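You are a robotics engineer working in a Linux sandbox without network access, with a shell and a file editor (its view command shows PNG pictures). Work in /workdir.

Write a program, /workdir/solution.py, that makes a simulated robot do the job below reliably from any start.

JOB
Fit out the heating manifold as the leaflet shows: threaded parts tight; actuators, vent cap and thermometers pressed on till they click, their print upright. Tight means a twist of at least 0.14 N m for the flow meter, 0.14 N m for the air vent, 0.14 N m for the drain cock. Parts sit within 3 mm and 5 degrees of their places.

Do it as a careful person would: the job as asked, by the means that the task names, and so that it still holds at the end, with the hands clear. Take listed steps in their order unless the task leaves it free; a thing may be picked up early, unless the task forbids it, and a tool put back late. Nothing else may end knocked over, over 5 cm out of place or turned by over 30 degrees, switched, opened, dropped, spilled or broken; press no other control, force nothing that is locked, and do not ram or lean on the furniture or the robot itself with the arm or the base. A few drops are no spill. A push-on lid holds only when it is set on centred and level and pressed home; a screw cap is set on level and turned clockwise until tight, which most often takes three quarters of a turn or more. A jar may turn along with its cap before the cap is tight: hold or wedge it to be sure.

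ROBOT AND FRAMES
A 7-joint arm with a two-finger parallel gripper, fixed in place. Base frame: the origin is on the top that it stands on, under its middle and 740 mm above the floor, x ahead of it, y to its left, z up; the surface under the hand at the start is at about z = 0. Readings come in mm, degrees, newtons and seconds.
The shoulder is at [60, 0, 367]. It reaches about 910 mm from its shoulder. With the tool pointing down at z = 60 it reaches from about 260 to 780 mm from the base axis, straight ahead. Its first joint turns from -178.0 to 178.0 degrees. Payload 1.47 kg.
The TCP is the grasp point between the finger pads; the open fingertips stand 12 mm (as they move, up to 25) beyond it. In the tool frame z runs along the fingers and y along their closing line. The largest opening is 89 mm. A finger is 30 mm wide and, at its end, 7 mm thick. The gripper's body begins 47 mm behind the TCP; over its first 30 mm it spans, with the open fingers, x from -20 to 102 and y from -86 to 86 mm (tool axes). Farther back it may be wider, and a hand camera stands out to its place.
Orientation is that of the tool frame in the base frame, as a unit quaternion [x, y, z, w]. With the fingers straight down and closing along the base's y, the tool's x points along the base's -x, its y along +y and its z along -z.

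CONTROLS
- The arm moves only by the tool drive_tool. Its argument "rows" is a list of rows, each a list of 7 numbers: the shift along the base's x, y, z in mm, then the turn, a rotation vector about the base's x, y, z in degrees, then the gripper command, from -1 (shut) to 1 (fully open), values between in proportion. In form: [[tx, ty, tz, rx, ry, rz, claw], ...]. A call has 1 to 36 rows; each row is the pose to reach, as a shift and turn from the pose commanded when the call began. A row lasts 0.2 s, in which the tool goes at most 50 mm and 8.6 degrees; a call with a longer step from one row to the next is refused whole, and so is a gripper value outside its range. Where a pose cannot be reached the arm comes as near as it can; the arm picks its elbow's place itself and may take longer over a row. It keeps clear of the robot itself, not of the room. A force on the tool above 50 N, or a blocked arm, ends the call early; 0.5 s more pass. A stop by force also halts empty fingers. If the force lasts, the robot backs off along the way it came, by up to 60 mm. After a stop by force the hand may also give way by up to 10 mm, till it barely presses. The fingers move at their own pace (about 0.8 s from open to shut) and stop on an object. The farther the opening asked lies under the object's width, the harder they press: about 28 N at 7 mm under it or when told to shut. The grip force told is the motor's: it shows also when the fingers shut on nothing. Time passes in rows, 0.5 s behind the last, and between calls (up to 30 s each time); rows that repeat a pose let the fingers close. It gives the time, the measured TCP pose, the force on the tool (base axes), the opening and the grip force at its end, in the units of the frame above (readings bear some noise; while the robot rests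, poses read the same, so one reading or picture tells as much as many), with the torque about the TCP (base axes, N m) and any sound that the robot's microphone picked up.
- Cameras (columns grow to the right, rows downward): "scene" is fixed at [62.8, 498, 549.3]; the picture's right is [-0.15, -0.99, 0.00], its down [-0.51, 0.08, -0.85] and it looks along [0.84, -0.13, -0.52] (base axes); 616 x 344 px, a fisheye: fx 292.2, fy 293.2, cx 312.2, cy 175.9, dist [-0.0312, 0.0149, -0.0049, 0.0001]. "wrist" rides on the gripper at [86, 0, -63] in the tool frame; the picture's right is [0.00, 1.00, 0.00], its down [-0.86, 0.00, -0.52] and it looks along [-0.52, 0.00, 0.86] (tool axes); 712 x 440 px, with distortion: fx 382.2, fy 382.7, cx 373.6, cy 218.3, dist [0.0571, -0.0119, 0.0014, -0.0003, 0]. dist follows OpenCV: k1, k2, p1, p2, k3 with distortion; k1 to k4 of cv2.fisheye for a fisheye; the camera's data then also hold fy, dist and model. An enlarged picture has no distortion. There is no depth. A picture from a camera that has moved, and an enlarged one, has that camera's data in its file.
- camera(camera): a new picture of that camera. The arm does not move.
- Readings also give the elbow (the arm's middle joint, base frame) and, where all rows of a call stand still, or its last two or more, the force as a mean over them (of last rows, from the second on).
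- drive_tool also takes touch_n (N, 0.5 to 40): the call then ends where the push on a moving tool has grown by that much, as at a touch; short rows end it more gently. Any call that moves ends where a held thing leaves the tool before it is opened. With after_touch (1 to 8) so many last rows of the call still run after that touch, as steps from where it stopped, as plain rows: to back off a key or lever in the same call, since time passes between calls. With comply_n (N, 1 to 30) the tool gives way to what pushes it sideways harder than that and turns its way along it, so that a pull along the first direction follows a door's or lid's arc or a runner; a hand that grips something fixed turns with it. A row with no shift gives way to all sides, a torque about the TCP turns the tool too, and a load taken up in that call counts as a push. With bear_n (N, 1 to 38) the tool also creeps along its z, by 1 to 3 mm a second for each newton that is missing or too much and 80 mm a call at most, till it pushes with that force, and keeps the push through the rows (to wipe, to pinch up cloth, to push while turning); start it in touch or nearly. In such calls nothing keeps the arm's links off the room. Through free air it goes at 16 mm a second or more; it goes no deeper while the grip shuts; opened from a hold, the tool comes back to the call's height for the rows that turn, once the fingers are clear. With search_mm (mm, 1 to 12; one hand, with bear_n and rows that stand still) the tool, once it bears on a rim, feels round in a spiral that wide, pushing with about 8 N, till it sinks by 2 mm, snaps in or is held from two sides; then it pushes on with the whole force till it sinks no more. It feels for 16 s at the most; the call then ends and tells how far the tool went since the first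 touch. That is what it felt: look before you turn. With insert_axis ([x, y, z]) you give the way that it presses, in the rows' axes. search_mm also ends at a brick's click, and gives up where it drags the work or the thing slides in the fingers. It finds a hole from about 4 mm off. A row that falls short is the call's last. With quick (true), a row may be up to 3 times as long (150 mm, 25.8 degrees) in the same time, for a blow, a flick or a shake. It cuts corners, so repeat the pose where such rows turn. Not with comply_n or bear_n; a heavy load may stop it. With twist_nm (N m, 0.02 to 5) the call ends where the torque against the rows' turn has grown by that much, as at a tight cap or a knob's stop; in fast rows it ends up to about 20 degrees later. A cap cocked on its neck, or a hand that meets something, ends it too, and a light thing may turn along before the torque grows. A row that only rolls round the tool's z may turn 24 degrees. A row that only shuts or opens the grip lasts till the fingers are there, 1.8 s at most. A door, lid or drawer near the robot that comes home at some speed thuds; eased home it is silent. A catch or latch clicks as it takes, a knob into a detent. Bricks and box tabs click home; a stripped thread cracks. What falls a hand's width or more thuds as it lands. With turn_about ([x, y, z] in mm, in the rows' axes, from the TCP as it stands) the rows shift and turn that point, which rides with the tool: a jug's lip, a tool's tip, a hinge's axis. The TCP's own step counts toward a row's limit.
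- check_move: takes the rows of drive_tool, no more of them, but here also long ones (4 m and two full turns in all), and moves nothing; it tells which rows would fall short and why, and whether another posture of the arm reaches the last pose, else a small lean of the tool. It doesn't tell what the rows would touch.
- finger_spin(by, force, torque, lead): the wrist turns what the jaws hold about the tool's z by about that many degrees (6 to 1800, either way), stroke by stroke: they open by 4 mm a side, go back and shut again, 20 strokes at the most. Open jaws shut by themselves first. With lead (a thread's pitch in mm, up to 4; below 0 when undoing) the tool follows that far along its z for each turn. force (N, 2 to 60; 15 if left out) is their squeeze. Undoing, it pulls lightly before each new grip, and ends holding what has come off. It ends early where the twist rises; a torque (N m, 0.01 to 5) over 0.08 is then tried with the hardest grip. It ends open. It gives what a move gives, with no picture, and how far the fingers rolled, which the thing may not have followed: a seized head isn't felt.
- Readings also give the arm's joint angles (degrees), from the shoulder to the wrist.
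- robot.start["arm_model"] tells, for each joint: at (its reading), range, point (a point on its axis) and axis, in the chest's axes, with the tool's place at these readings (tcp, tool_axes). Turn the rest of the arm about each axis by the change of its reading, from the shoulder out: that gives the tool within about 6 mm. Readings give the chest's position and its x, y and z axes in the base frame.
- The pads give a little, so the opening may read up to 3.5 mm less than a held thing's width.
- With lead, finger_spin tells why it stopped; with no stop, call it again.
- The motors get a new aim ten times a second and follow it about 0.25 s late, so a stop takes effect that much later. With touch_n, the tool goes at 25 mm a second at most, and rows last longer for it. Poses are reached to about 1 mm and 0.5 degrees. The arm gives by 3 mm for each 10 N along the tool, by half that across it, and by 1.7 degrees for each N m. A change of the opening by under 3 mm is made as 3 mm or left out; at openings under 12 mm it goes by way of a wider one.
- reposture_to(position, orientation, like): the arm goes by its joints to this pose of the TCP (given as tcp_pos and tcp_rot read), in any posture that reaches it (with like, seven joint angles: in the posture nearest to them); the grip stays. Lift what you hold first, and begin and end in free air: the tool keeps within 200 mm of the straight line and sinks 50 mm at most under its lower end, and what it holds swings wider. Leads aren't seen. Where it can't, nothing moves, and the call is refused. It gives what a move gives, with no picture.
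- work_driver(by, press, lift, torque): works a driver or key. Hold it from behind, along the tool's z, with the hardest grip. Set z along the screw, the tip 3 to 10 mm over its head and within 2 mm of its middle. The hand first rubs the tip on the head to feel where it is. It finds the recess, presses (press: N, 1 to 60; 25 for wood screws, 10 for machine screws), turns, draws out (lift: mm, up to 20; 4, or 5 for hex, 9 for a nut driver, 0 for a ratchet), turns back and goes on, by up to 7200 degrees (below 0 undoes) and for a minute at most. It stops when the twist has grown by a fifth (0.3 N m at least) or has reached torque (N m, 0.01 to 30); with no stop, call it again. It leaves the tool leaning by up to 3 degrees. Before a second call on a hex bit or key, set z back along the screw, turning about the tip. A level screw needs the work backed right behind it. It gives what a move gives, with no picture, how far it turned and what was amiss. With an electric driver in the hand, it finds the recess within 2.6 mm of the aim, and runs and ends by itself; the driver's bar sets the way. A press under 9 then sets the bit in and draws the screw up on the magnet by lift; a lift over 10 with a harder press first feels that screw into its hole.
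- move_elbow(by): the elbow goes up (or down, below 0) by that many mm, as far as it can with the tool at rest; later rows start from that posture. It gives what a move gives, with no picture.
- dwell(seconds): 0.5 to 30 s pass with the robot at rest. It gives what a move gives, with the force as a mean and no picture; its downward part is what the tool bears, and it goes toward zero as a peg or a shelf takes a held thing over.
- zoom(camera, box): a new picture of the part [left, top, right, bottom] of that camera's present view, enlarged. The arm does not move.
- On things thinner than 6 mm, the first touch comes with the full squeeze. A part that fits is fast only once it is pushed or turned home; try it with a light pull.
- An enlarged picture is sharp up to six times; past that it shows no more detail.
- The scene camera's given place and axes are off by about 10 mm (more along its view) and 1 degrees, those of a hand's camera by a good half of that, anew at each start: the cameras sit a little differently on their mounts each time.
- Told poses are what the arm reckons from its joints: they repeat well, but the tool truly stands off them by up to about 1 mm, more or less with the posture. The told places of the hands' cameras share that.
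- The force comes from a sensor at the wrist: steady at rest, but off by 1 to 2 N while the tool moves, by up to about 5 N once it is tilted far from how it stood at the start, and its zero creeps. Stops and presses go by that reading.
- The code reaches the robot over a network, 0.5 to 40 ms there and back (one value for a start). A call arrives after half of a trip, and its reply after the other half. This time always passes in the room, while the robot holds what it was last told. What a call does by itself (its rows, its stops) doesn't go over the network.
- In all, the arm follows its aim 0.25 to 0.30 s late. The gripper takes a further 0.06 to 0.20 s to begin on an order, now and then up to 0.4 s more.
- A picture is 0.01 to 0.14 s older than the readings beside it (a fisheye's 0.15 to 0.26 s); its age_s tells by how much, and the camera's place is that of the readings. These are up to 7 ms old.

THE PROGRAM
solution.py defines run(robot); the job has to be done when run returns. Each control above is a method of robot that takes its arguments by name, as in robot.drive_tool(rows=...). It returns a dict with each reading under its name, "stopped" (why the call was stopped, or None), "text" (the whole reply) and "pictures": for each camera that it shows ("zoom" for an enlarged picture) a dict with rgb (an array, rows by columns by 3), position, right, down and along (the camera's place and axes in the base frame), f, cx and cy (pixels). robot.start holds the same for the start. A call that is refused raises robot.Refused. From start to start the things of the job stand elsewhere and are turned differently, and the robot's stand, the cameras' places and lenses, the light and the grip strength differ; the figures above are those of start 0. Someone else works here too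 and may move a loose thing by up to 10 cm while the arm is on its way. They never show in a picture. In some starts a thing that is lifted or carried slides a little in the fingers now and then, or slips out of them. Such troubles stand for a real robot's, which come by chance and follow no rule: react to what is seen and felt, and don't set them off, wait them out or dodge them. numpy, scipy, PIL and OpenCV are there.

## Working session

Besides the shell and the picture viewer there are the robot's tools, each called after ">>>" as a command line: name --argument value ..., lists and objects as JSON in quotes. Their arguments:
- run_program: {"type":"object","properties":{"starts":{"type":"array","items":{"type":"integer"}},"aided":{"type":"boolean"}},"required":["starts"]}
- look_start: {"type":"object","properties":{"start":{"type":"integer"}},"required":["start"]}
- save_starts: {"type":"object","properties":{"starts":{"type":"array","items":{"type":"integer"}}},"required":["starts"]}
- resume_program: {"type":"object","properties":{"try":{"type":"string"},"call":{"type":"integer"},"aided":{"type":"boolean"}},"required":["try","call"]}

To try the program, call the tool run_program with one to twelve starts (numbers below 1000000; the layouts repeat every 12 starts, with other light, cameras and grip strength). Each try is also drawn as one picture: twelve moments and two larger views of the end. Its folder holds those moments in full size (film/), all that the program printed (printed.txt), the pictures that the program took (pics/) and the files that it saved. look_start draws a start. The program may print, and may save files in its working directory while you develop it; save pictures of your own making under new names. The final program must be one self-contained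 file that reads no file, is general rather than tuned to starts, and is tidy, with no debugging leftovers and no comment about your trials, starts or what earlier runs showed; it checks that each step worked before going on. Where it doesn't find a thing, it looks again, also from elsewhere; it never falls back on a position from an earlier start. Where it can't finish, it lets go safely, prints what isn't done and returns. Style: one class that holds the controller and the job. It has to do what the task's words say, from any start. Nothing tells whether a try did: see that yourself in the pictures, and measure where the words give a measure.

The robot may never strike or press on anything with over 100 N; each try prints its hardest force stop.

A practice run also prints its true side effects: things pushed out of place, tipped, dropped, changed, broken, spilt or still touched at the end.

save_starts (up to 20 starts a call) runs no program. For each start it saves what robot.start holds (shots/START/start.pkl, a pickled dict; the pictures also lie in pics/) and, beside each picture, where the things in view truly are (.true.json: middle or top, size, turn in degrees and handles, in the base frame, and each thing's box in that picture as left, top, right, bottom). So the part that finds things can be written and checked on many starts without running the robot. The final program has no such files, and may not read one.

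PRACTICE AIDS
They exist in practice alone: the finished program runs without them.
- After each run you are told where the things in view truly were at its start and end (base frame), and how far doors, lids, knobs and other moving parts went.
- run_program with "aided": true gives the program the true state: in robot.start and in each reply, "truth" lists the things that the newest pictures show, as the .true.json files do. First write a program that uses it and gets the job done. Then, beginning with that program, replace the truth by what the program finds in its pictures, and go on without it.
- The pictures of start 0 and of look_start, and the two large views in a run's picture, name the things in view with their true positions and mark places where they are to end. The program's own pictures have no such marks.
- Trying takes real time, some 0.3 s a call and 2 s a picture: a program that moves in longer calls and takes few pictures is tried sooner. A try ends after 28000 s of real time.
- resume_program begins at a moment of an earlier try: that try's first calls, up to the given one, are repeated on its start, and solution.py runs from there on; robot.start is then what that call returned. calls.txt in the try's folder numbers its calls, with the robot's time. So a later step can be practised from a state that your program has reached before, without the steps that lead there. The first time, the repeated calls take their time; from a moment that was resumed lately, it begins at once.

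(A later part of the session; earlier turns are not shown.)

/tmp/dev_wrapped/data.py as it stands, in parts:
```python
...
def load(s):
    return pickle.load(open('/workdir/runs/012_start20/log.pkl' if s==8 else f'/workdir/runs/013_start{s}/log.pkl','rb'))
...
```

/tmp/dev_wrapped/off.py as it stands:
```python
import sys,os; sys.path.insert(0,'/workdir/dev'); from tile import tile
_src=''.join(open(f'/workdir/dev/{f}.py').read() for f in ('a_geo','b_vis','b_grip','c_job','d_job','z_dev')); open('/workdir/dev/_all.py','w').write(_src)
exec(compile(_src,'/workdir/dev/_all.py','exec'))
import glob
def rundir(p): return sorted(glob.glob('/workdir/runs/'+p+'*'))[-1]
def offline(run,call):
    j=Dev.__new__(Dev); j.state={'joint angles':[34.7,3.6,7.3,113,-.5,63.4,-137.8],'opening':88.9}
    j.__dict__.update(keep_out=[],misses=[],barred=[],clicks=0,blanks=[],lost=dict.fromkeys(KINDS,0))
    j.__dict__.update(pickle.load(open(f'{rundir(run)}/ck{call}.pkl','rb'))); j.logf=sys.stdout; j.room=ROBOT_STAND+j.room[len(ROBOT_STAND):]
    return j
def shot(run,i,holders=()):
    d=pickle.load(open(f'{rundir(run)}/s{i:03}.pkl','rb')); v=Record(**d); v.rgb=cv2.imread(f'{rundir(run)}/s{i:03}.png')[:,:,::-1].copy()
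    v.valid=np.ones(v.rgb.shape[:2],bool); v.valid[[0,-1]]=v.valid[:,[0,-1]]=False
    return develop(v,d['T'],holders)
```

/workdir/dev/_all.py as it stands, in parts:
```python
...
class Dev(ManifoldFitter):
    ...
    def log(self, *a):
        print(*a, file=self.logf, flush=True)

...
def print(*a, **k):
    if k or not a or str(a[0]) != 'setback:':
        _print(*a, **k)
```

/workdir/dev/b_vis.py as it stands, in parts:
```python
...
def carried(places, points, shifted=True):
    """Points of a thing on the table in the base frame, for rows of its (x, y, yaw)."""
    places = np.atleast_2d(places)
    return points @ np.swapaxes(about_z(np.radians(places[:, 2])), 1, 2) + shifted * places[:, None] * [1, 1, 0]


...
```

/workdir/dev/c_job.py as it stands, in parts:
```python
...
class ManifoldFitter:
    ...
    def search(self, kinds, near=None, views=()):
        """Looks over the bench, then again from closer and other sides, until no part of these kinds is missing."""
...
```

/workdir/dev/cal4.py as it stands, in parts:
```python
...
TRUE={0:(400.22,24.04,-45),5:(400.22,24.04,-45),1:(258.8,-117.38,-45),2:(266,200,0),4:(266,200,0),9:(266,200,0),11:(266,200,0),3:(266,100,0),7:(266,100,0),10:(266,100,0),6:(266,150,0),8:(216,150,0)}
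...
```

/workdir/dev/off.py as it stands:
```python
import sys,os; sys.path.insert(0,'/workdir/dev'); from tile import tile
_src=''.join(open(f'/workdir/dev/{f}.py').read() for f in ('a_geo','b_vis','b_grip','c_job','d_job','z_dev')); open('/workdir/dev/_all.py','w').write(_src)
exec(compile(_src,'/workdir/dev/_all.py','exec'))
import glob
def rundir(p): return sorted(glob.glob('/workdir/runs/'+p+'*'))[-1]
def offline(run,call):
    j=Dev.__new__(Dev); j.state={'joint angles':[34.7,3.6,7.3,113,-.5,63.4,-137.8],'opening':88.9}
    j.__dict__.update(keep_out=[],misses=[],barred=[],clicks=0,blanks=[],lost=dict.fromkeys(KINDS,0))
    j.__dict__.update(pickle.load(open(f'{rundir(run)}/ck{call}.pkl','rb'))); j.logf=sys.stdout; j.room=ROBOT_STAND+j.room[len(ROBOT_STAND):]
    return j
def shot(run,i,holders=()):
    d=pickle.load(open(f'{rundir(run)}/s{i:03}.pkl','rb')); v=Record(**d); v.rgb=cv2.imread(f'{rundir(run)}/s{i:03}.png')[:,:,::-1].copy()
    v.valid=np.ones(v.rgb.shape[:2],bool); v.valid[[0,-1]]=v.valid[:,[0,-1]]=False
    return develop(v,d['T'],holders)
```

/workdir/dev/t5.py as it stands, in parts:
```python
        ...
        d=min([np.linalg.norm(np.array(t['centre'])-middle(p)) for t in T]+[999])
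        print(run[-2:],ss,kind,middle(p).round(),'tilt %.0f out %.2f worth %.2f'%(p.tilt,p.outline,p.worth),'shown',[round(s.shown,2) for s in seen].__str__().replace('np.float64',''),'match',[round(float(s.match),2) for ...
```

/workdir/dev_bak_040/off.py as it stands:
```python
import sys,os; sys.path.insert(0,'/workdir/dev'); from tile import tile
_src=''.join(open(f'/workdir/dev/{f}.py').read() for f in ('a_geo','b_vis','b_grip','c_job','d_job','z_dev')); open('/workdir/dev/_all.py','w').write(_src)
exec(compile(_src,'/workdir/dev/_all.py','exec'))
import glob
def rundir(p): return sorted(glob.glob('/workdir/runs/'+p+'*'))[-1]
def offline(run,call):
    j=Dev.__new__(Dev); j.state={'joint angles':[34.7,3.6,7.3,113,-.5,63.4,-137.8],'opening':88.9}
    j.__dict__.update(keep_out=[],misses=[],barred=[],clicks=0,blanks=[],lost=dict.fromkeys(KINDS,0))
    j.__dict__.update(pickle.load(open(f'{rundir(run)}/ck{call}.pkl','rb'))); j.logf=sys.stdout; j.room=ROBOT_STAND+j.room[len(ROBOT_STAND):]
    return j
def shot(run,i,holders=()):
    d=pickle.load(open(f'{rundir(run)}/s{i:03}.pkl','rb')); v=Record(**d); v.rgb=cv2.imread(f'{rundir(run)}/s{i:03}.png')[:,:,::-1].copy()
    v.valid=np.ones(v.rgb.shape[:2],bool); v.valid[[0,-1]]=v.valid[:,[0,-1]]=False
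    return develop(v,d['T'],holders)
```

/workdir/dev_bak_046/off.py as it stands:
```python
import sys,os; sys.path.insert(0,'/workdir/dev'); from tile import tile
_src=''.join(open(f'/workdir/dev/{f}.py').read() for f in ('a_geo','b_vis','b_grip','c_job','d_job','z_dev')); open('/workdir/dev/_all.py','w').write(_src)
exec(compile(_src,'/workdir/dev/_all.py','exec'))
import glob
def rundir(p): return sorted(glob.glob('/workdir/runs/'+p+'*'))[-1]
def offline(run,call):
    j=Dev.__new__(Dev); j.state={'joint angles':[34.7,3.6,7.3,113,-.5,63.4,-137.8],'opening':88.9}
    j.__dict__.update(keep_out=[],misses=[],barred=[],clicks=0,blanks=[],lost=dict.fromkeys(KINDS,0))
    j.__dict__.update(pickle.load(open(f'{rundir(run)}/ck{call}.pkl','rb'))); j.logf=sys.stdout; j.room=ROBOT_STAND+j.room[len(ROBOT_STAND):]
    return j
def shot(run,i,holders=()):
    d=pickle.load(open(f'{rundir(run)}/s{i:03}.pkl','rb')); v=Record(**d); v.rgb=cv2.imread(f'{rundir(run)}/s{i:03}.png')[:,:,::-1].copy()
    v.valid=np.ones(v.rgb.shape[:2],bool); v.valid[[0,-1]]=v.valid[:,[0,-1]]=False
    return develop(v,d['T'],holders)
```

>>> run_program --starts '[109,16,116]' --aided true

```text
start 109: the program ran to its end; ended at 51 s after 34 calls; force stops 0; side effects: none; picture: runs/047_start109/film.png
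truly, at the start (base frame, mm): lock ring middle [660.0, 201.0, 7.0], turned -86.0 degrees; lock ring middle [575.0, 282.0, 7.0], turned -37.0 degrees; lock ring middle [287.0, 58.0, 7.0], turned -70.0 degrees; flow meter middle [443.0, 203.0, 11.0], turned 75.0 degrees; flow meter middle [289.0, 272.0, 11.0], turned -77.0 degrees; valve actuator middle [215.0, -389.0, 20.0], turned -78.0 degrees; flow meter middle [328.0, 219.0, 11.0], turned 60.0 degrees; valve actuator middle [256.0, -295.0, 20.0], turned -148.0 degrees; red thermometer middle [91.0, -372.0, 15.0], turned -91.0 degrees; air vent middle [388.0, 84.0, 17.0], turned 152.0 degrees; vent cap middle [448.0, -52.0, 7.0], turned -167.0 degrees; drain cock middle [194.0, 238.0, 14.0], turned -169.0 degrees; meter holder middle [510.0, 105.0, 6.0], turned -135.0 degrees
truly, at the end (base frame, mm): lock ring middle [660.0, 201.0, 7.0], turned -86.0 degrees; lock ring middle [575.0, 282.0, 7.0], turned -37.0 degrees; valve insert middle [155.0, -243.0, 15.0], turned -32.0 degrees; lock ring middle [287.0, 58.0, 7.0], turned -70.0 degrees; flow meter middle [443.0, 203.0, 11.0], turned 75.0 degrees; flow meter middle [289.0, 272.0, 11.0], turned -77.0 degrees; valve actuator middle [215.0, -389.0, 20.0], turned -78.0 degrees; flow meter middle [328.0, 219.0, 11.0], turned 60.0 degrees; valve actuator middle [256.0, -295.0, 20.0], turned -148.0 degrees; red thermometer middle [91.0, -372.0, 15.0], turned -91.0 degrees; air vent middle [388.0, 84.0, 17.0], turned 152.0 degrees; drain cock middle [194.0, 238.0, 14.0], turned -169.0 degrees; leaflet middle [484.0, -281.0, 133.0], turned -135.0 degrees; meter holder middle [510.0, 105.0, 6.0], turned -135.0 degrees; insert holder middle [18.0, -301.0, 8.0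], turned -135.0 degrees

start 16: the program ran to its end; ended at 42 s after 27 calls; force stops 0; side effects: none; picture: runs/047_start16/film.png
truly, at the start (base frame, mm): lock ring middle [374.0, 563.0, 7.0], turned 87.0 degrees; valve insert middle [215.0, -259.0, 15.0], turned -55.0 degrees; lock ring middle [161.0, 531.0, 7.0], turned -127.0 degrees; valve insert middle [408.0, -6.0, 15.0], turned -171.0 degrees; lock ring middle [285.0, 392.0, 7.0], turned -3.0 degrees; valve insert middle [517.0, -204.0, 15.0], turned 146.0 degrees; flow meter middle [14.0, 472.0, 11.0], turned 5.0 degrees; valve actuator middle [448.0, -125.0, 20.0], turned 14.0 degrees; flow meter middle [161.0, 618.0, 11.0], turned -92.0 degrees; valve actuator middle [141.0, -255.0, 20.0], turned -123.0 degrees; flow meter middle [383.0, 390.0, 11.0], turned 125.0 degrees; valve actuator middle [348.0, -211.0, 27.0], turned -95.0 degrees; red thermometer middle [376.0, 118.0, 15.0], turned -105.0 degrees; blue thermometer middle [335.0, -6.0, 15.0], turned 6.0 degrees; air vent middle [123.0, 369.0, 17.0], turned 121.0 degrees; vent cap middle [419.0, 668.0, 7.0], turned -50.0 degrees
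truly, at the end (base frame, mm): lock ring middle [374.0, 563.0, 7.0], turned 87.0 degrees; lock ring middle [161.0, 531.0, 7.0], turned -127.0 degrees; valve insert middle [408.0, -6.0, 15.0], turned -171.0 degrees; lock ring middle [285.0, 392.0, 7.0], turned -3.0 degrees; valve insert middle [517.0, -204.0, 15.0], turned 146.0 degrees; flow meter middle [14.0, 472.0, 11.0], turned 5.0 degrees; valve actuator middle [448.0, -125.0, 20.0], turned 14.0 degrees; flow meter middle [161.0, 618.0, 11.0], turned -92.0 degrees; flow meter middle [383.0, 390.0, 11.0], turned 125.0 degrees; valve actuator middle [348.0, -211.0, 27.0], turned -95.0 degrees; red thermometer middle [376.0, 118.0, 15.0], turned -105.0 degrees; blue thermometer middle [335.0, -6.0, 15.0], turned 6.0 degrees; air vent middle [123.0, 369.0, 17.0], turned 121.0 degrees; vent cap middle [419.0, 668.0, 7.0], turned -50.0 degrees; drain cock middle [385.0, 218.0, 14.0], turned -69.0 degrees; leaflet middle [555.0, 194.0, 133.0], turned -85.0 degrees

start 116: the program ran to its end; ended at 47 s after 27 calls; force stops 0; side effects: none; picture: runs/047_start116/film.png
truly, at the start (base frame, mm): lock ring middle [130.0, 544.0, 7.0], turned 24.0 degrees; valve insert middle [219.0, 133.0, 15.0], turned 157.0 degrees; lock ring middle [180.0, 673.0, 7.0], turned 56.0 degrees; valve insert middle [170.0, -313.0, 15.0], turned -78.0 degrees; lock ring middle [340.0, 311.0, 7.0], turned -101.0 degrees; valve insert middle [411.0, -145.0, 15.0], turned -16.0 degrees; flow meter middle [340.0, 438.0, 11.0], turned -101.0 degrees; valve actuator middle [350.0, -60.0, 20.0], turned 45.0 degrees; flow meter middle [126.0, 330.0, 11.0], turned -91.0 degrees; valve actuator middle [282.0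, -94.0, 20.0], turned -82.0 degrees; flow meter middle [358.0, 215.0, 11.0], turned 134.0 degrees; valve actuator middle [375.0, -230.0, 20.0], turned 93.0 degrees; red thermometer middle [325.0, 120.0, 15.0], turned -154.0 degrees; blue thermometer middle [280.0, -252.0, 15.0], turned 19.0 degrees; air vent middle [66.0, 580.0, 17.0], turned -92.0 degrees; drain cock middle [-33.0, 412.0, 14.0], turned 9.0 degrees
truly, at the end (base frame, mm): lock ring middle [130.0, 544.0, 7.0], turned 24.0 degrees; valve insert middle [219.0, 133.0, 15.0], turned 157.0 degrees; lock ring middle [180.0, 673.0, 7.0], turned 56.0 degrees; valve insert middle [170.0, -313.0, 15.0], turned -78.0 degrees; lock ring middle [340.0, 311.0, 7.0], turned -101.0 degrees; valve insert middle [411.0, -145.0, 15.0], turned -16.0 degrees; flow meter middle [340.0, 438.0, 11.0], turned -101.0 degrees; valve actuator middle [350.0, -60.0, 20.0], turned 45.0 degrees; flow meter middle [126.0, 330.0, 11.0], turned -91.0 degrees; valve actuator middle [282.0, -94.0, 20.0], turned -82.0 degrees; flow meter middle [358.0, 215.0, 11.0], turned 134.0 degrees; valve actuator middle [375.0, -230.0, 20.0], turned 93.0 degrees; red thermometer middle [325.0, 120.0, 15.0], turned -154.0 degrees; blue thermometer middle [280.0, -252.0, 15.0], turned 19.0 degrees; air vent middle [66.0, 580.0, 17.0], turned -92.0 degrees; vent cap middle [68.0, 270.0, 7.0], turned -161.0 degrees
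```

```bash
cd /workdir; grep -h MANIFOLD runs/047*/log.txt; grep -c shot runs/047*/log.txt; cat > dev/t.py <<'E'
exec(open('/workdir/dev/cal4.py').read().split("if __name__")[0])
for d in sorted(glob.glob('/workdir/runs/047*')):
    c=pickle.load(open(glob.glob(d+'/ck*.pkl')[0],'rb')); t=np.array(TRUE[int(d.split('start')[1])%12],float)
    e=carried(c['manifold'],ports)[0]-carried(t,ports)[0]
    print(d[-12:],np.round(c['manifold']-t,2).tolist(),np.round(np.linalg.norm(e,axis=1),1).tolist())
E
OMP_NUM_THREADS=1 python3 dev/t.py
```

```text
MANIFOLD [260.13, -117.45, -44.98] [ 209.3 -236.3   68. ] [311.    1.4  74. ] [82.03, -4.23, -57.63, -25.22, -24.25, 87.79, 0.09]
MANIFOLD [216.01, 149.7, 0.15] [264.3  29.8  68. ] [167.7 269.6  74. ] [90.01, 5.14, -73.3, -24.63, -23.71, 87.76, -0.23]
MANIFOLD [264.96, 199.81, 0.14] [313.3  79.9  68. ] [216.7 319.7  74. ] [85.34, -0.58, -71.0, -24.51, -24.74, 87.35, -0.18]
runs/047_start109/log.txt:14
runs/047_start116/log.txt:13
runs/047_start16/log.txt:13
047_start109 [1.33, -0.07, 0.02] [1.4, 1.4, 1.3, 1.3, 1.3, 1.4, 1.3, 1.3, 1.3, 1.3]
047_start116 [0.01, -0.3, 0.15] [0.4, 0.2, 0.2, 0.2, 0.4, 0.5, 0.5, 0.4, 0.5, 0.5]
/047_start16 [-1.04, -0.19, 0.14] [0.7, 0.9, 1.0, 1.2, 1.3, 0.8, 0.9, 1.1, 1.2, 1.4]
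```

```bash
cd /workdir; cat lg; grep -n -A32 "CHECK.*set_in" runs/043*/log.txt | sed -n 1,45p | cut -c1-170
```

```text
#!/bin/bash
# lg RUN [from] [to]: compact log
d=$(ls -d /workdir/runs/$1* | tail -1)
python3 - "$d/log.txt" "${2:-0}" "${3:-99999}" <<'P'
import sys,re
on=int(sys.argv[2])==0
for l in open(sys.argv[1]):
    m=re.match(r'(\d+) ',l)
    if m: on=int(sys.argv[2])<=int(m[1])<=int(sys.argv[3])
    if " shot " in l: continue
    l=re.sub(r"stops so far: . the hardest at \d+ N|stops so far: ., the hardest at \d+ N|T \[[^\]]*\]|g \d+.\d \|","",l)
    l=re.sub(r"size: \[[^\]]*\]|.size.: \[[^\]]*\],","",l)
    if not on or ('repos' in l and l.rstrip().endswith('|')): continue
    l=re.sub(r"mean force: \[[^\]]*\]",'',l); l=re.sub(r"'insert_axis': \[[^\]]*\], ",'',l); l=re.sub(r"the commanded pose now.*?got",'',l)
    l=l.replace("'",'').replace('.0,',',').replace('.0]',']').replace(', ',' ').replace('-0 ','0 ').replace('last: ','').replace('the force on the tool changed by as much as was asked','touch')
    print(re.sub(' +',' ',l.rstrip())[:int(330)])
P
65:CHECK 57 set_in
66-58 t=125 repos [ 27  32  10 141 -40 -15  -3] p [356.8 357.5  65.9] F [0.1, -0.1, -0.4] T [0.0, 0.02, 0.02] w 15.1 g 27.8 |  
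67-59 t=126 repos [ 22  20  19 144 -24  10 -14] p [357.5 299.2  88.8] F [0.2, 0.1, -0.9] T [-0.03, -0.01, -0.01] w 15.1 g 28.2 |  
68-60 t=128 repos [ 34  18   7 142 -21  28 -12] p [349.6 243.3  81.5] F [0.0, 0.2, -0.7] T [-0.05, 0.0, -0.01] w 15.1 g 27.7 |  
69-61 t=129 repos [ 35  14   6 138 -19  50 -12] p [338.2 190.7 117.3] F [-0.3, -0.1, -0.8] T [-0.02, -0.03, -0.01] w 15.1 g 28.1 |  
70-62 t=130 repos [ 35  11   6 133 -18  74 -13] p [321.  138.2 177.4] F [0.2, 0.2, -0.9] T [-0.04, 0.01, -0.05] w 15.1 g 27.9 |  
71-63 t=131 repos [ 41  22   1 132 -16  80  -8] p [274.6 108.3 140. ] F [0.6, 0.3, -0.9] T [-0.05, 0.06, -0.1] w 15.1 g 27.9 |  
72-65 t=132 drive {'n': 1, 'last': [0.3, -0.1, 0.1, -0.0, 0.1, 0.1, -1.0]} p [275.5 108.  140.1] F [0.1, 0.7, -0.2] T [-0.02, -0.01, -0.03] w 15.1 g 27.6 |  
73-66 t=134 drive {'touch_n': 3, 'n': 10, 'last': [-0.6, 0.2, -29.0, -0.1, 0.0, -0.0, -1.0]} p [275.1 109.4 123.4] F [0.3, 1.1, 0.3] T [-0.12, 0.09, -0.07] w 14.9 g 27.7 
74-67 t=135 drive {'n': 1, 'last': [0.0, 0.0, -2.0, 0.0, 0.0, 0.0, -1.0]} p [275.2 109.4 123.4] F [-0.7, 2.7, 6.4] T [-0.11, 0.12, -0.07] w 14.9 g 27.8 |  
75-68 t=136 drive {'n': 1, 'last': [0.0, 0.0, 2.2, 0.0, 0.0, 0.0, -1.0]} p [275.1 109.3 123.5] F [0.1, 3.5, -0.2] T [-0.1, 0.08, -0.08] w 14.9 g 27.9 |  
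76-69 t=137 drive {'touch_n': 4, 'n': 5, 'last': [3.9, -2.3, 0.0, 0.0, 0.0, 0.0, -1.0]} p [275.1 109.3 123.5] F [0.2, 1.6, -0.3] T [-0.08, 0.08, -0.09] w 14.9 g 27.8 | st
77-70 t=138 drive {'touch_n': 4, 'n': 5, 'last': [-3.9, 2.3, 0.0, 0.0, 0.0, 0.0, -1.0]} p [275.  109.4 123.5] F [1.0, 0.9, -0.3] T [-0.09, 0.04, 0.0] w 14.9 g 27.6 | stop
78-71 t=139 drive {'n': 1, 'last': [0.1, -0.1, 0.0, 0.0, 0.0, 0.0, -1.0]} p [275.1 109.3 123.5] F [0.5, 3.3, -0.7] T [-0.06, 0.06, -0.03] w 14.9 g 28.3 |  
79-72 t=140 drive {'n': 1, 'last': [0.0, 0.0, 0.0, 0.0, 0.0, 0.0, -0.4]} p [274.9 108.2 123.7] F [0.2, 0.4, -0.5] T [-0.06, 0.04, -0.04] w 24.8 g 0.0 |  
80-73 t=141 drive {'n': 4, 'last': [20.5, 35.5, 28.7, 0.0, 0.0, 0.0, -0.4]} p [294.9 144.5 152.4] F [0.1, 0.2, -0.1] T [-0.02, 0.01, -0.05] w 24.8 g 0.2 |  
81-74 t=142 drive {'n': 1, 'last': [0.0, 0.0, 0.0, 0.0, 0.0, 0.0, -0.2]} p [295.2 144.5 152.6] F [0.2, 0.2, -0.1] T [-0.02, 0.01, -0.07] w 35.6 g 0.0 |  
82-75 t=144 repos [ 39 -47 -19 173 -17  53  -9] p [263.9  89.1 213.1] F [0.0, 0.4, -0.2] T [-0.06, 0.0, -0.01] w 35.6 g 0.0 |  
83-76 t=145 repos [ 38 -32 -21 177 -20  35  -9] p [263.8  89.5 153.4] F [0.0, -0.5, -0.1] T [0.07, -0.01, -0.01] w 35.6 g 0.1 |  
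84-78 t=148 drive {'touch_n': 5, 'n': 10, 'last': [0.1, -0.3, -45.3, -0.1, -0.1, -0.1, -0.2]} p [264.5  89.3 107.6] F [0.3, -0.1, 0.0] T [0.02, 0.03, 0.0] w 35.6 g 0.0 | 
85-79 t=149 drive {'n': 1, 'last': [0.0, 0.0, 0.0, 0.0, 0.0, 0.0, -1.0]} p [263.8  90.1 107.8] F [-1.3, 4.5, 0.0] T [0.04, 0.02, 0.01] w 20.8 g 27.6 |  
86-80 t=150 drive {'n': 1, 'last': [0.0, 0.0, 0.0, 0.0, 0.0, 0.0, -1.0]} p [263.8  90.1 107.8] F [-1.4, 4.3, -0.2] T [0.08, 0.01, 0.01] w 20.8 g 27.9 |  
87-81 t=157 drive {'twist_nm': 0.168, 'n': 30, 'last': [-0.0, -0.0, -0.5, -0.0, -0.0, -120.0, -1.0]} p [263.6  89.3 107. ] F [-6.0, 10.0, 0.5] T [0.15, 0.06, 0.0] w 20.8 
88-82 t=157 drive {'n': 1, 'last': [-0.7, 0.8, 0.0, 0.0, 0.0, 0.0, -1.0]} p [263.6  89.3 107. ] F [-3.0, 4.5, 0.0] T [0.13, 0.1, -0.01] w 20.8 g 28.1 |  
89-83 t=159 drive {'n': 1, 'last': [0.0, 0.0, 0.0, 0.0, 0.0, 0.0, -0.3]} p [263.6  89.3 107. ] F [0.5, 0.0, -0.3] T [0.0, 0.06, -0.01] w 32.7 g 0.0 |  
90-84 t=162 drive {'n': 16, 'last': [-0.0, 0.6, 0.6, 0.2, -0.4, 120.0, -0.3]} p [264.6  88.9 107.6] F [-0.1, -0.3, -0.1] T [0.05, -0.04, 0.0] w 32.7 g 0.1 |  
91-85 t=164 drive {'n': 1, 'last': [0.0, 0.0, 0.0, 0.0, 0.0, 0.0, -1.0]} p [263.5  89.8 107.7] F [-2.7, 5.0, 0.0] T [0.08, 0.03, -0.02] w 20.5 g 27.8 |  
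92-86 t=170 drive {'twist_nm': 0.168, 'n': 30, 'last': [-0.0, -0.0, -0.5, -0.0, -0.0, -120.0, -1.0]} p [263.4  89.8 106.9] F [-5.6, 6.6, 1.9] T [0.13, 0.11, 0.0] w 20.8 g
93-87 t=171 drive {'n': 1, 'last': [-0.8, 1.0, 0.0, 0.0, 0.0, 0.0, -1.0]} p [263.4  89.8 106.9] F [-5.5, 7.2, 1.6] T [0.13, 0.12, 0.0] w 20.8 g 28.3 |  
94-88 t=172 drive {'n': 1, 'last': [0.0, 0.0, 0.0, 0.0, 0.0, 0.0, -0.3]} p [263.4  89.9 106.9] F [0.1, 0.1, 0.3] T [-0.01, 0.0, 0.0] w 32.4 g 0.1 |  
95-89 t=176 drive {'n': 15, 'last': [0.3, 0.8, 0.2, 0.1, 0.1, 119.7, -0.3]} p [265.5  88.5 107.6] F [0.5, 0.0, -0.4] T [0.0, 0.08, 0.0] w 32.4 g 0.0 |  
96-90 t=177 drive {'n': 1, 'last': [0.0, 0.0, 0.0, 0.0, 0.0, 0.0, -1.0]} p [263.6  89.7 107.5] F [-5.1, 7.0, 2.1] T [0.15, 0.13, 0.02] w 20.8 g 28.2 |  
97-91 t=184 drive {'twist_nm': 0.168, 'n': 30, 'last': [-0.0, -0.0, -0.5, -0.0, -0.0, -120.0, -1.0]} p [263.5  89.7 106.8] F [-7.6, 7.4, 2.3] T [0.24, 0.19, 0.01] w 20.8 
--
155:CHECK 146 set_in
156-147 t=298 repos [ 52  22   0 141 -43  43 117] p [320.2 210.3  68.6] F [-0.4, 0.1, -0.2] T [0.03, -0.05, 0.01] w 15.1 g 28.6 |  
157-148 t=300 repos [ 52  20   4 136 -32  62  86] p [301.7 189.1 112. ] F [0.0, 0.4, -0.8] T [-0.05, -0.03, -0.04] w 15.1 g 27.9 |  
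158-149 t=301 repos [ 51  27   4 127 -24  76  58] p [290.  170.7 121. ] F [0.1, 0.1, -1.2] T [-0.07, 0.01, -0.06] w 15.1 g 27.7 |  
159-150 t=302 repos [ 50  30   3 117 -17  96  25] p [279.7 170.8 174.9] F [0.0, -0.2, -0.7] T [0.01, -0.01, -0.06] w 15.1 g 28.0 |  
160-151 t=304 repos [ 47  46   2 105 -12 104  -5] p [275.3 169.  133.6] F [0.6, 0.6, -1.0] T [-0.07, 0.02, -0.08] w 15.1 g 28.0 |  
161-153 t=304 drive {'n': 1, 'last': [-0.4, -0.6, 0.3, 0.1, -0.1, -0.1, -1.0]} p [275.3 168.  134.3] F [0.2, 0.5, -0.9] T [-0.06, 0.01, -0.05] w 14.9 g 28.3 |  
162-154 t=306 drive {'touch_n': 3, 'n': 10, 'last': [-0.4, 0.4, -29.4, 0.1, -0.1, -0.1, -1.0]} p [275.1 169.2 118.6] F [0.4, 1.9, -0.7] T [0.06, -0.04, -0.08] w 14.9 g 28
163-155 t=307 drive {'n': 1, 'last': [0.0, 0.0, -2.0, 0.0, 0.0, 0.0, -1.0]} p [275.3 169.  117.9] F [0.3, 2.6, -0.4] T [0.05, -0.01, -0.08] w 14.9 g 27.9 |  
164-156 t=308 drive {'n': 1, 'last': [-0.0, 0.1, -2.0, 0.0, 0.0, 0.0, -1.0]} p [275.4 169.2 117.4] F [1.4, 2.9, 6.7] T [-0.12, 0.04, -0.04] w 14.9 g 28.0 |  
165-157 t=309 drive {'n': 1, 'last': [0.0, -0.1, 2.7, 0.0, 0.0, 0.0, -1.0]} p [275.3 169.  117.6] F [0.5, 2.8, 0.7] T [0.05, 0.01, -0.11] w 14.9 g 28.0 |  
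```

```bash
cd /workdir; cat dev/b_grip.py; ls runs | tail -30 | tr '\n' ' '
```

```text
# ---------------------------------------------------------------- grasps

# width: what the fingers close on, between the heights of band; pad: height of the middle of the grip;
# floor: the fingers stay above it.
GRIPS = {
    'flow meter': Record(width=21, band=(17, 28), pad=24, floor=18.5),
    'drain cock': Record(width=28.5, band=(43, 54), pad=48, floor=20),
    'air vent': Record(width=34.5, band=(21, 55), pad=46, floor=20),
    'actuator': Record(width=40, band=(9, 48), pad=38, floor=12),
    'valve insert': Record(width=22, band=(15, 24), pad=23, floor=8),
    'lock ring': Record(width=30.3, band=(0, 14), pad=11, floor=3),
    'vent cap': Record(width=15, band=(0, 12), pad=11.5, floor=3),
    'red thermometer': Record(width=39, band=(17, 28), pad=25, floor=17),
    'blue thermometer': Record(width=39, band=(17, 28), pad=25, floor=17),
}
SIDE_GRIPS = {'flow meter': Record(width=15, band=(29, 60), pad=41, floor=31)}
LEANS = (0, 15, 30, 45, 55, 65, 75)
ALL_LEANS = LEANS + (90, 105, 120, 135)
UPRIGHT_FIRST = [(0, 0)] + [(lean, flip) for lean in (15, 30, 45) for flip in (0, 1)]
# A slanted hand follows a part that snaps in with less of a blow than an upright one.
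SLANTED_FIRST = sorted(UPRIGHT_FIRST, key=lambda item: -item[0])
TABLE_TOP = box([0, 0, -100], [2000, 2000, 100])
HOVER = 70
SWEEPS = (120, 90, 60, 45, 30, 15)


def hold_of(kind, lean, flip):
    """Tool orientation and position in the part's frame, for a hand that leans off the axis towards x."""
    grip, tilt = SIDE_GRIPS.get(kind, GRIPS[kind]) if lean > 20 else GRIPS[kind], turn(Y * lean)
    tip = Z * (grip.pad if lean < 90 else np.mean(grip.band)) - 8 * tilt[:, 2]
    if lean < 90:
        tip[2] = max(tip[2], grip.floor + 15 * tilt[0, 2])
    return Record(kind=kind, width=grip.width, band=grip.band, lean=lean, flip=flip,
                  rot=tilt @ tool_down(180 * flip), pos=tip + tilt[:, 2] * fingertip(grip.width))


def touch_of(height, opening, lean, flip):
    """Tool orientation and position in the part's frame for fingertips that rest on it at a height."""
    tilt = turn(Y * lean)
    return Record(lean=lean, rot=tilt @ tool_down(180 * flip), pos=Z * height
                  + tilt @ [-15 * bool(lean), 0, fingertip(opening)])


def contact(hold):
    """The length along which the pads touch a held part."""
    heights = np.arange(*hold.band, 0.5)
    x, _, z = ((heights[:, None] * Z - hold.pos) @ hold.rot).T
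    back = fingertip(hold.width) - z
    return 0.5 * ((back > 0.5) & (back < 25) & (np.abs(x) < 14.5)).sum()


def part_frames(axis):
    """Frames of a part with that axis, each with its roll off the one whose x points up."""
    up = Z - axis * axis[2]
    if np.linalg.norm(up) < 0.3:
        return [(frame_along(axis) @ turn(Z * roll), 0) for roll in range(0, 360, 15)]
    return [(np.c_[unit(up), np.cross(axis, unit(up)), axis] @ turn(Z * roll), roll) for roll in (0, 15, -15, 30, -30)]


def lowest(spheres, rot, pos):
    return (carry_spheres(spheres, rot, pos)[:, 2] - spheres[:, 3]).min()


def off_table(opening, rot, pos):
    """Whether the hand's links and body stay clear of the table."""
    spheres = hand_spheres(opening)
    return lowest(spheres[spheres[:, 3] > 10], rot, pos) > 2


def grasps(part, leans):
    """Ways to close the fingers round a part that keep the hand off the table."""
    lying, ground = abs(part.axis[2]) < 0.95, underside(part.kind, part.foot, part.axis)
    for lean in leans:
        for flip in (0, 1) if lean or lying else (0,):
            for frame, roll in part_frames(part.axis):
                hold = hold_of(part.kind, lean, flip)
                rot, fingers = frame @ hold.rot, np.vstack([hand_spheres(hold.width), hand_spheres(hold.width + 14)])
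                rise = max(0, ground + 1.5 - lowest(fingers[fingers[:, 3] < 10], rot, part.foot + frame @ hold.pos))
                hold.pos += X * rise / frame[2, 0] if lying else Z * rise / frame[2, 2]
                pos = part.foot + frame @ hold.pos
                if rot[2, 2] < -0.25 and contact(hold) > 4 and off_table(hold.width + 14, rot, pos):
                    cost = 0.15 * lean + 0.6 * abs(roll) + 1.5 * rise + 5 * max(0, 9 - contact(hold))
                    yield Record(hold=hold, rot=rot, pos=pos, back=-rot[:, 2] * HOVER, cost=cost)


def pinch(part, setting):
    """A plain pinch from above, whichever way the part lies, for a setting (yaw, pitch, shift, depth), or None."""
    frame, rot = part_frames(part.axis)[0][0], tool_down(*setting[:2])
    tip = middle(part) + rot @ [setting[2], 0, setting[3]]
    floor = underside(part.kind, part.foot, part.axis) + 1.5 + 15 * abs(rot[2, 0])
    tip += rot[:, 2] * max(0, floor - tip[2]) / rot[2, 2]
    points = (surface(part) - tip) @ rot
    points = points[(np.abs(points[:, 0]) < 16) & (points[:, 2] < 0.7)]
    if len(points) < 2 or abs(setting[1]) > 50:
        return None
    low, high = points[:, 1].min(), points[:, 1].max()
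    sides = [points[np.abs(points[:, 1] - y) < 0.3][:, ::2] for y in (low, high)]
    bite = min(-side[:, 1].min() for side in sides)
    skew = np.linalg.norm(sides[0][:, None] - sides[1], axis=2).min() / (high - low + 1e-6)
    square = skew < 0.25 and max(abs(side[:, 0].mean()) for side in sides) < 12
    # The closing fingers turn a long part that lies askew between them.
    straightens = (length(part.kind) > 25 and abs(part.axis[2]) < 0.35 and abs(part.axis @ rot[:, 1]) < 0.68
                   and ((np.abs(points[:, 0]) < 3) & (points[:, 2] < -8)).any() and np.ptp(points[:, 0]) > 24)
    if bite < 2 or high - low > 76 or not (square or straightens):
        return None
    width = round(high - low)
    pos = tip + rot @ [0, (low + high) / 2, -fingertip(width)]
    hold = Record(kind=part.kind, width=width, lean=None, flip=None, rot=frame.T @ rot, pos=(pos - part.foot) @ frame)
    cost = (30 * skew if square else 45) + 2 * max(0, 6 - bite) + 10 * (width < 6)
    cost += 0.6 * abs(setting[2]) + 0.05 * abs(setting[1])
    return Record(hold=hold, rot=rot, pos=pos, back=-rot[:, 2] * HOVER, cost=cost, setting=setting)


def pinches(part, solids, near=None):
    """The pinches that leave the hand most room: anywhere, or at and close to a given setting."""
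    def merit(setting):
        grasp = pinch(part, setting)
        if grasp is None or not off_table(grasp.hold.width + 6, grasp.rot, grasp.pos):
            return -1000
        hand = hand_spheres(grasp.hold.width + 6)
        return 8 * sweep_gap(solids, hand, grasp.rot, grasp.pos, grasp.back / 2, 5) - grasp.cost

    if near is None:
        starts = [max((np.array([yaw + by, pitch, shift, depth]) for by in (-15, 0, 15) for shift in (-8, 0, 8)
                       for depth in (-11, -3, 6, 14)), key=merit)
                  for yaw in range(0, 360, 45) for pitch in (0, 20, -20)]
    else:
        starts = [near]
        yield from filter(None, [pinch(part, near)])
    for start in sorted(starts, key=merit)[-12:]:
        setting, best = climb(lambda rows: np.array([merit(row) for row in rows]), start, (8, 6, 4, 3), 4, 25)
        if best > -1000:
            yield pinch(part, setting)


def held_spheres(hold):
    """Spheres in the tool frame that take in a held part."""
    spheres = []
    for band in part_solids(Record(kind=hold.kind, foot=np.zeros(3), axis=Z)):
        radius, half = band[12], band[14]
        size = max(min(radius, half), 3)
        rim = circle(radius - size, 0, np.arange(0, 360, 45))[0] if radius > size + 1 else np.zeros((1, 3))
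        for height in np.linspace(size - half, half - size, int(half / size + 0.5)) if half > size else [0]:
            spheres += [(*((band[:3] + Z * height + point - hold.pos) @ hold.rot), size) for point in rim]
    return np.array(spheres)


def sweep_gap(solids, spheres, rot, pos, way, cap=12):
    """Least gap of spheres that ride with the tool while it shifts from pos by way."""
    stops = pos + np.linspace(0, 1, 2 + int(np.linalg.norm(way) / 14))[:, None] * way
    return clearance(solids, carry_spheres(spheres, rot, stops), spheres[:, 3], cap).min()


def beside(solids, foot):
    """The solids without those that a part with its foot there stands on or in."""
    return solids[np.linalg.norm(solids[:, :2] - foot[:2], axis=1) > 4]
035_start8 035_start9 036_start12 036_start13 036_start16 037_start1 037_start2 038_start12 039_start17 039_start23 040_start14 040_start15 040_start25 040_start29 041_start100 041_start102 041_start103 041_start104 041_start105 042_start104 043_start116 044_start106 044_start107 044_start108 044_start109 045_start109 046_start109 047_start109 047_start116 047_start16 
```

```bash
cd /workdir; cat > dev/drift.py <<'E'
import re,glob,sys,numpy as np,collections
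out=collections.defaultdict(list)
for f in sorted(sum((glob.glob(f'/workdir/runs/{r}*/log.txt') for r in sys.argv[1:]),[])):
    kind=None; on=False
    for l in open(f):
        if l.startswith('CHECK'):
            t=l.split(None,2)[2].strip()
            if t=='set_in': on=True; tries=0; aim=None; prev=None
            else: kind=t.rsplit(' ',1)[0]; on=False
        if not on: continue
        if l.startswith('TROUBLE'): on=False; out[kind].append(('T',tries,f[14:-8])); continue
        m=re.search(r"drive \{(.*)'last': \[([^\]]*)\]\} p \[([^\]]*)\]",l)
        if not m: continue
        last=[float(x) for x in m[2].split(',')]; p=np.array([float(x) for x in m[3].split()])
        if "'touch_n': 3," in m[1] and prev is not None: tries+=1; aim=prev[:2]+last[:2]
        if last[6]>-0.99 and tries: out[kind].append((round(np.linalg.norm(prev[:2]-aim),1),tries,f[14:-8])); on=False
        prev=p
for k,v in out.items():
    print(k,len(v),sorted([x[0] for x in v if x[0]!='T'])[::-1][:8],[x for x in v if x[1]>1])
E
python3 dev/drift.py 031 032 035 039 040 043 045 | sed 's/np.float64//g'
```

```text
flow meter 49 [(1.6), (1.3), (1.2), (1.1), (1.1), (1.0), (0.9), (0.9)] [((1.3), 3, '040_start14')]
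lock ring 44 [(1.1), (1.1), (1.1), (1.0), (1.0), (0.9), (0.9), (0.8)] []
drain cock 16 [(1.7), (1.0), (1.0), (0.9), (0.9), (0.8), (0.8), (0.6)] [((0.8), 2, '039_start23'), ((1.0), 2, '040_start14')]
air vent 17 [(3.4), (1.3), (0.8), (0.8), (0.7), (0.6), (0.6), (0.5)] [((3.4), 9, '039_start17'), ((0.4), 8, '039_start23')]
vent cap 14 [(1.3), (1.3), (0.7), (0.7), (0.7), (0.5), (0.5), (0.4)] [((1.3), 3, '040_start15')]
valve insert 49 [(1.3), (1.2), (1.2), (1.2), (1.1), (1.1), (1.1), (1.0)] [((1.3), 2, '032_start10'), ((1.1), 2, '039_start23'), ((0.4), 2, '040_start15')]
actuator 45 [(1.6), (1.1), (1.0), (1.0), (1.0), (1.0), (1.0), (0.9)] [((0.6), 3, '035_start4'), ((0.7), 3, '035_start9'), ((1.0), 8, '039_start23'), ((1.6), 15, '040_start14'), ((0.4), 2, '043_start116')]
blue thermometer 16 [(1.5), (1.1), (0.8), (0.6), (0.6), (0.5), (0.4), (0.4)] []
red thermometer 16 [(1.6), (0.9), (0.7), (0.6), (0.6), (0.5), (0.5), (0.4)] []
None 1 [(5.9)] [((5.9), 6, '045_start109')]
```

```bash
cd /workdir; grep -n "CHECK" runs/040_start14/log.txt | grep -A1 actuator | head; python3 - <<'E'
import re
for run in ('040_start14','039_start23'):
    on=False;kind=None;buf=[]
    for l in open(f'/workdir/runs/{run}/log.txt'):
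        if l.startswith('CHECK'):
            t=l.split(None,2)[2].strip()
            if sum('T3' in b for b in buf)>6 and on: print(run,kind); print(' '.join(buf))
            on=t=='set_in'; buf=[]
            if not on: kind=t
        m=re.search(r"drive \{(.*)'last': \[([^\]]*)\]\} p \[([^\]]*)\] F (\[[^\]]*\])",l)
        if on and m:
            last=[float(x) for x in m[2].split(',')]
            if last[6]>-0.99:
                if sum('T3' in b for b in buf)>6: print(run,kind); print(' '.join(buf))
                on=False; buf=[]; continue
            p=m[3].split()
            if "'touch_n': 3," in m[1]: buf.append('\nT3 '+','.join(p))
            elif "'touch_n': 4," in m[1]: buf.append('c'+('S' if 'changed' in l else '-')+p[2])
E
```

```text
1018:CHECK 947 actuator 6
1044:CHECK 966 set_in
1217:CHECK 1140 actuator 7
1250:CHECK 1166 actuator 7
1262:CHECK 1175 set_in
1291:CHECK 1205 actuator 8
1326:CHECK 1236 set_in
040_start14 actuator 6

T3 211.4,150.2,116.5 cS115.7 cS116.1 
T3 211.2,149.1,115. cS115.5 cS116.2 
T3 209.1,152.8,123.4 c-123.7 cS123.9 
T3 213.4,146.4,124.2 c-125.5 c-125.6 
T3 208.7,154.7,134.5 cS118.1 cS118.4 
T3 214.6,144.,137.7 c-139.5 c-139.6 
T3 207.5,156.3,120.4 cS120.7 cS121.5 
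T3 211.6,148.,137.5 c-138.8 c-138.5 
T3 211.3,148.9,137. c-137.5 c-138.8 
T3 211.7,148.5,137.4 c-138.3 c-138.2 
T3 212.3,149.1,137.1 c-138. c-138.1 
T3 212.2,148.7,137. c-138.1 c-136.9 
T3 211.7,148.1,136.9 c-137.3 c-138.2 
T3 211.7,148.7,136.9 c-137.1 c-137.7 
T3 211.9,149.4,135.9 cS128.5 cS128.8
039_start23 air vent 0

T3 324.8,69.,121.5 cS121.7 cS121.6 
T3 327.1,67.3,124.7 c-125.6 c-124.9 
T3 324.4,69.9,121.6 cS121.6 cS122.3 
T3 328.4,66.6,125.1 c-125.6 c-125.5 
T3 321.4,72.5,125.6 c-126.2 c-126.1 
T3 329.8,64.3,125.5 c-126.4 c-125.9 
T3 319.3,74.6,125.5 c-126.6 c-125.5 
T3 324.6,69.7,122.2 cS122.3 cS123.3
039_start23 actuator 6

T3 211.7,151.,115.6 cS115.5 cS115.5 
T3 212.2,149.3,123.9 cS115.1 cS115.8 
T3 210.6,153.6,123.2 cS123.3 cS123.2 
T3 213.8,147.6,132. c-124.9 c-124.1 
T3 209.,156.7,132.7 c-131.2 c-130.9 
T3 215.,145.7,135.7 c-137.1 c-136.1 
T3 207.6,158.6,131.1 cS117.7 cS117.7 
T3 211.,152.1,135.1 cS127.7 cS128.2
```

```bash
cd /workdir; python3 - <<'E'
import re,glob
for f in sorted(sum((glob.glob(f'/workdir/runs/{r}*/log.txt') for r in ('035','039','040','043')),[])):
    on=False;kind=None;buf=[]
    for l in open(f):
        if l.startswith('CHECK'):
            t=l.split(None,2)[2].strip()
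            on=t=='set_in' and kind.startswith('vent cap'); buf=[]
            if t!='set_in': kind=t
        m=re.search(r"drive \{(.*)'last': \[([^\]]*)\]\} p \[([^\]]*)\] F \[([^\]]*)\]",l)
        if on and m:
            if "'touch_n': 4," in m[1]: print(f[14:-8],' '.join(buf[1:])); on=False; continue
            buf.append(m[3].split()[2]+'@'+m[4].split(',')[2].strip())
E
```

```text
035_start4 146.1@1.2 146.1@1.2
035_start7 147.7@0.5 146.6@0.5 144.3@0.8 143.@3.8 143.1@0.9
035_start8 152.3@-0.5 151.7@4.4 148.2@-0.4 147.4@3.9 148.6@-0.6
035_start9 146.6@1.2 146.6@0.6
039_start23 148.7@-0.2 147.8@0.9 145.5@0.0 144.2@2.7 144.3@1.4
040_start14 148.4@0.3 146.6@0.1 144.3@-0.1 143.8@2.4 143.8@0.5
040_start15 157.1@0.0 157.1@4.8 156.5@6.6 154.1@3.5 150.7@1.0 150.@4.7 149.8@11.5 149.8@11.4 149.7@15.0 150.2@-0.5
040_start25 149.3@0.3 149.@5.6 145.5@0.6 144.1@2.0 144.1@1.8
040_start29 144.5@1.7 144.5@1.1
043_start116 152.@0.2 151.7@6.3 147.7@-0.3 146.9@3.1 147.@0.8
```

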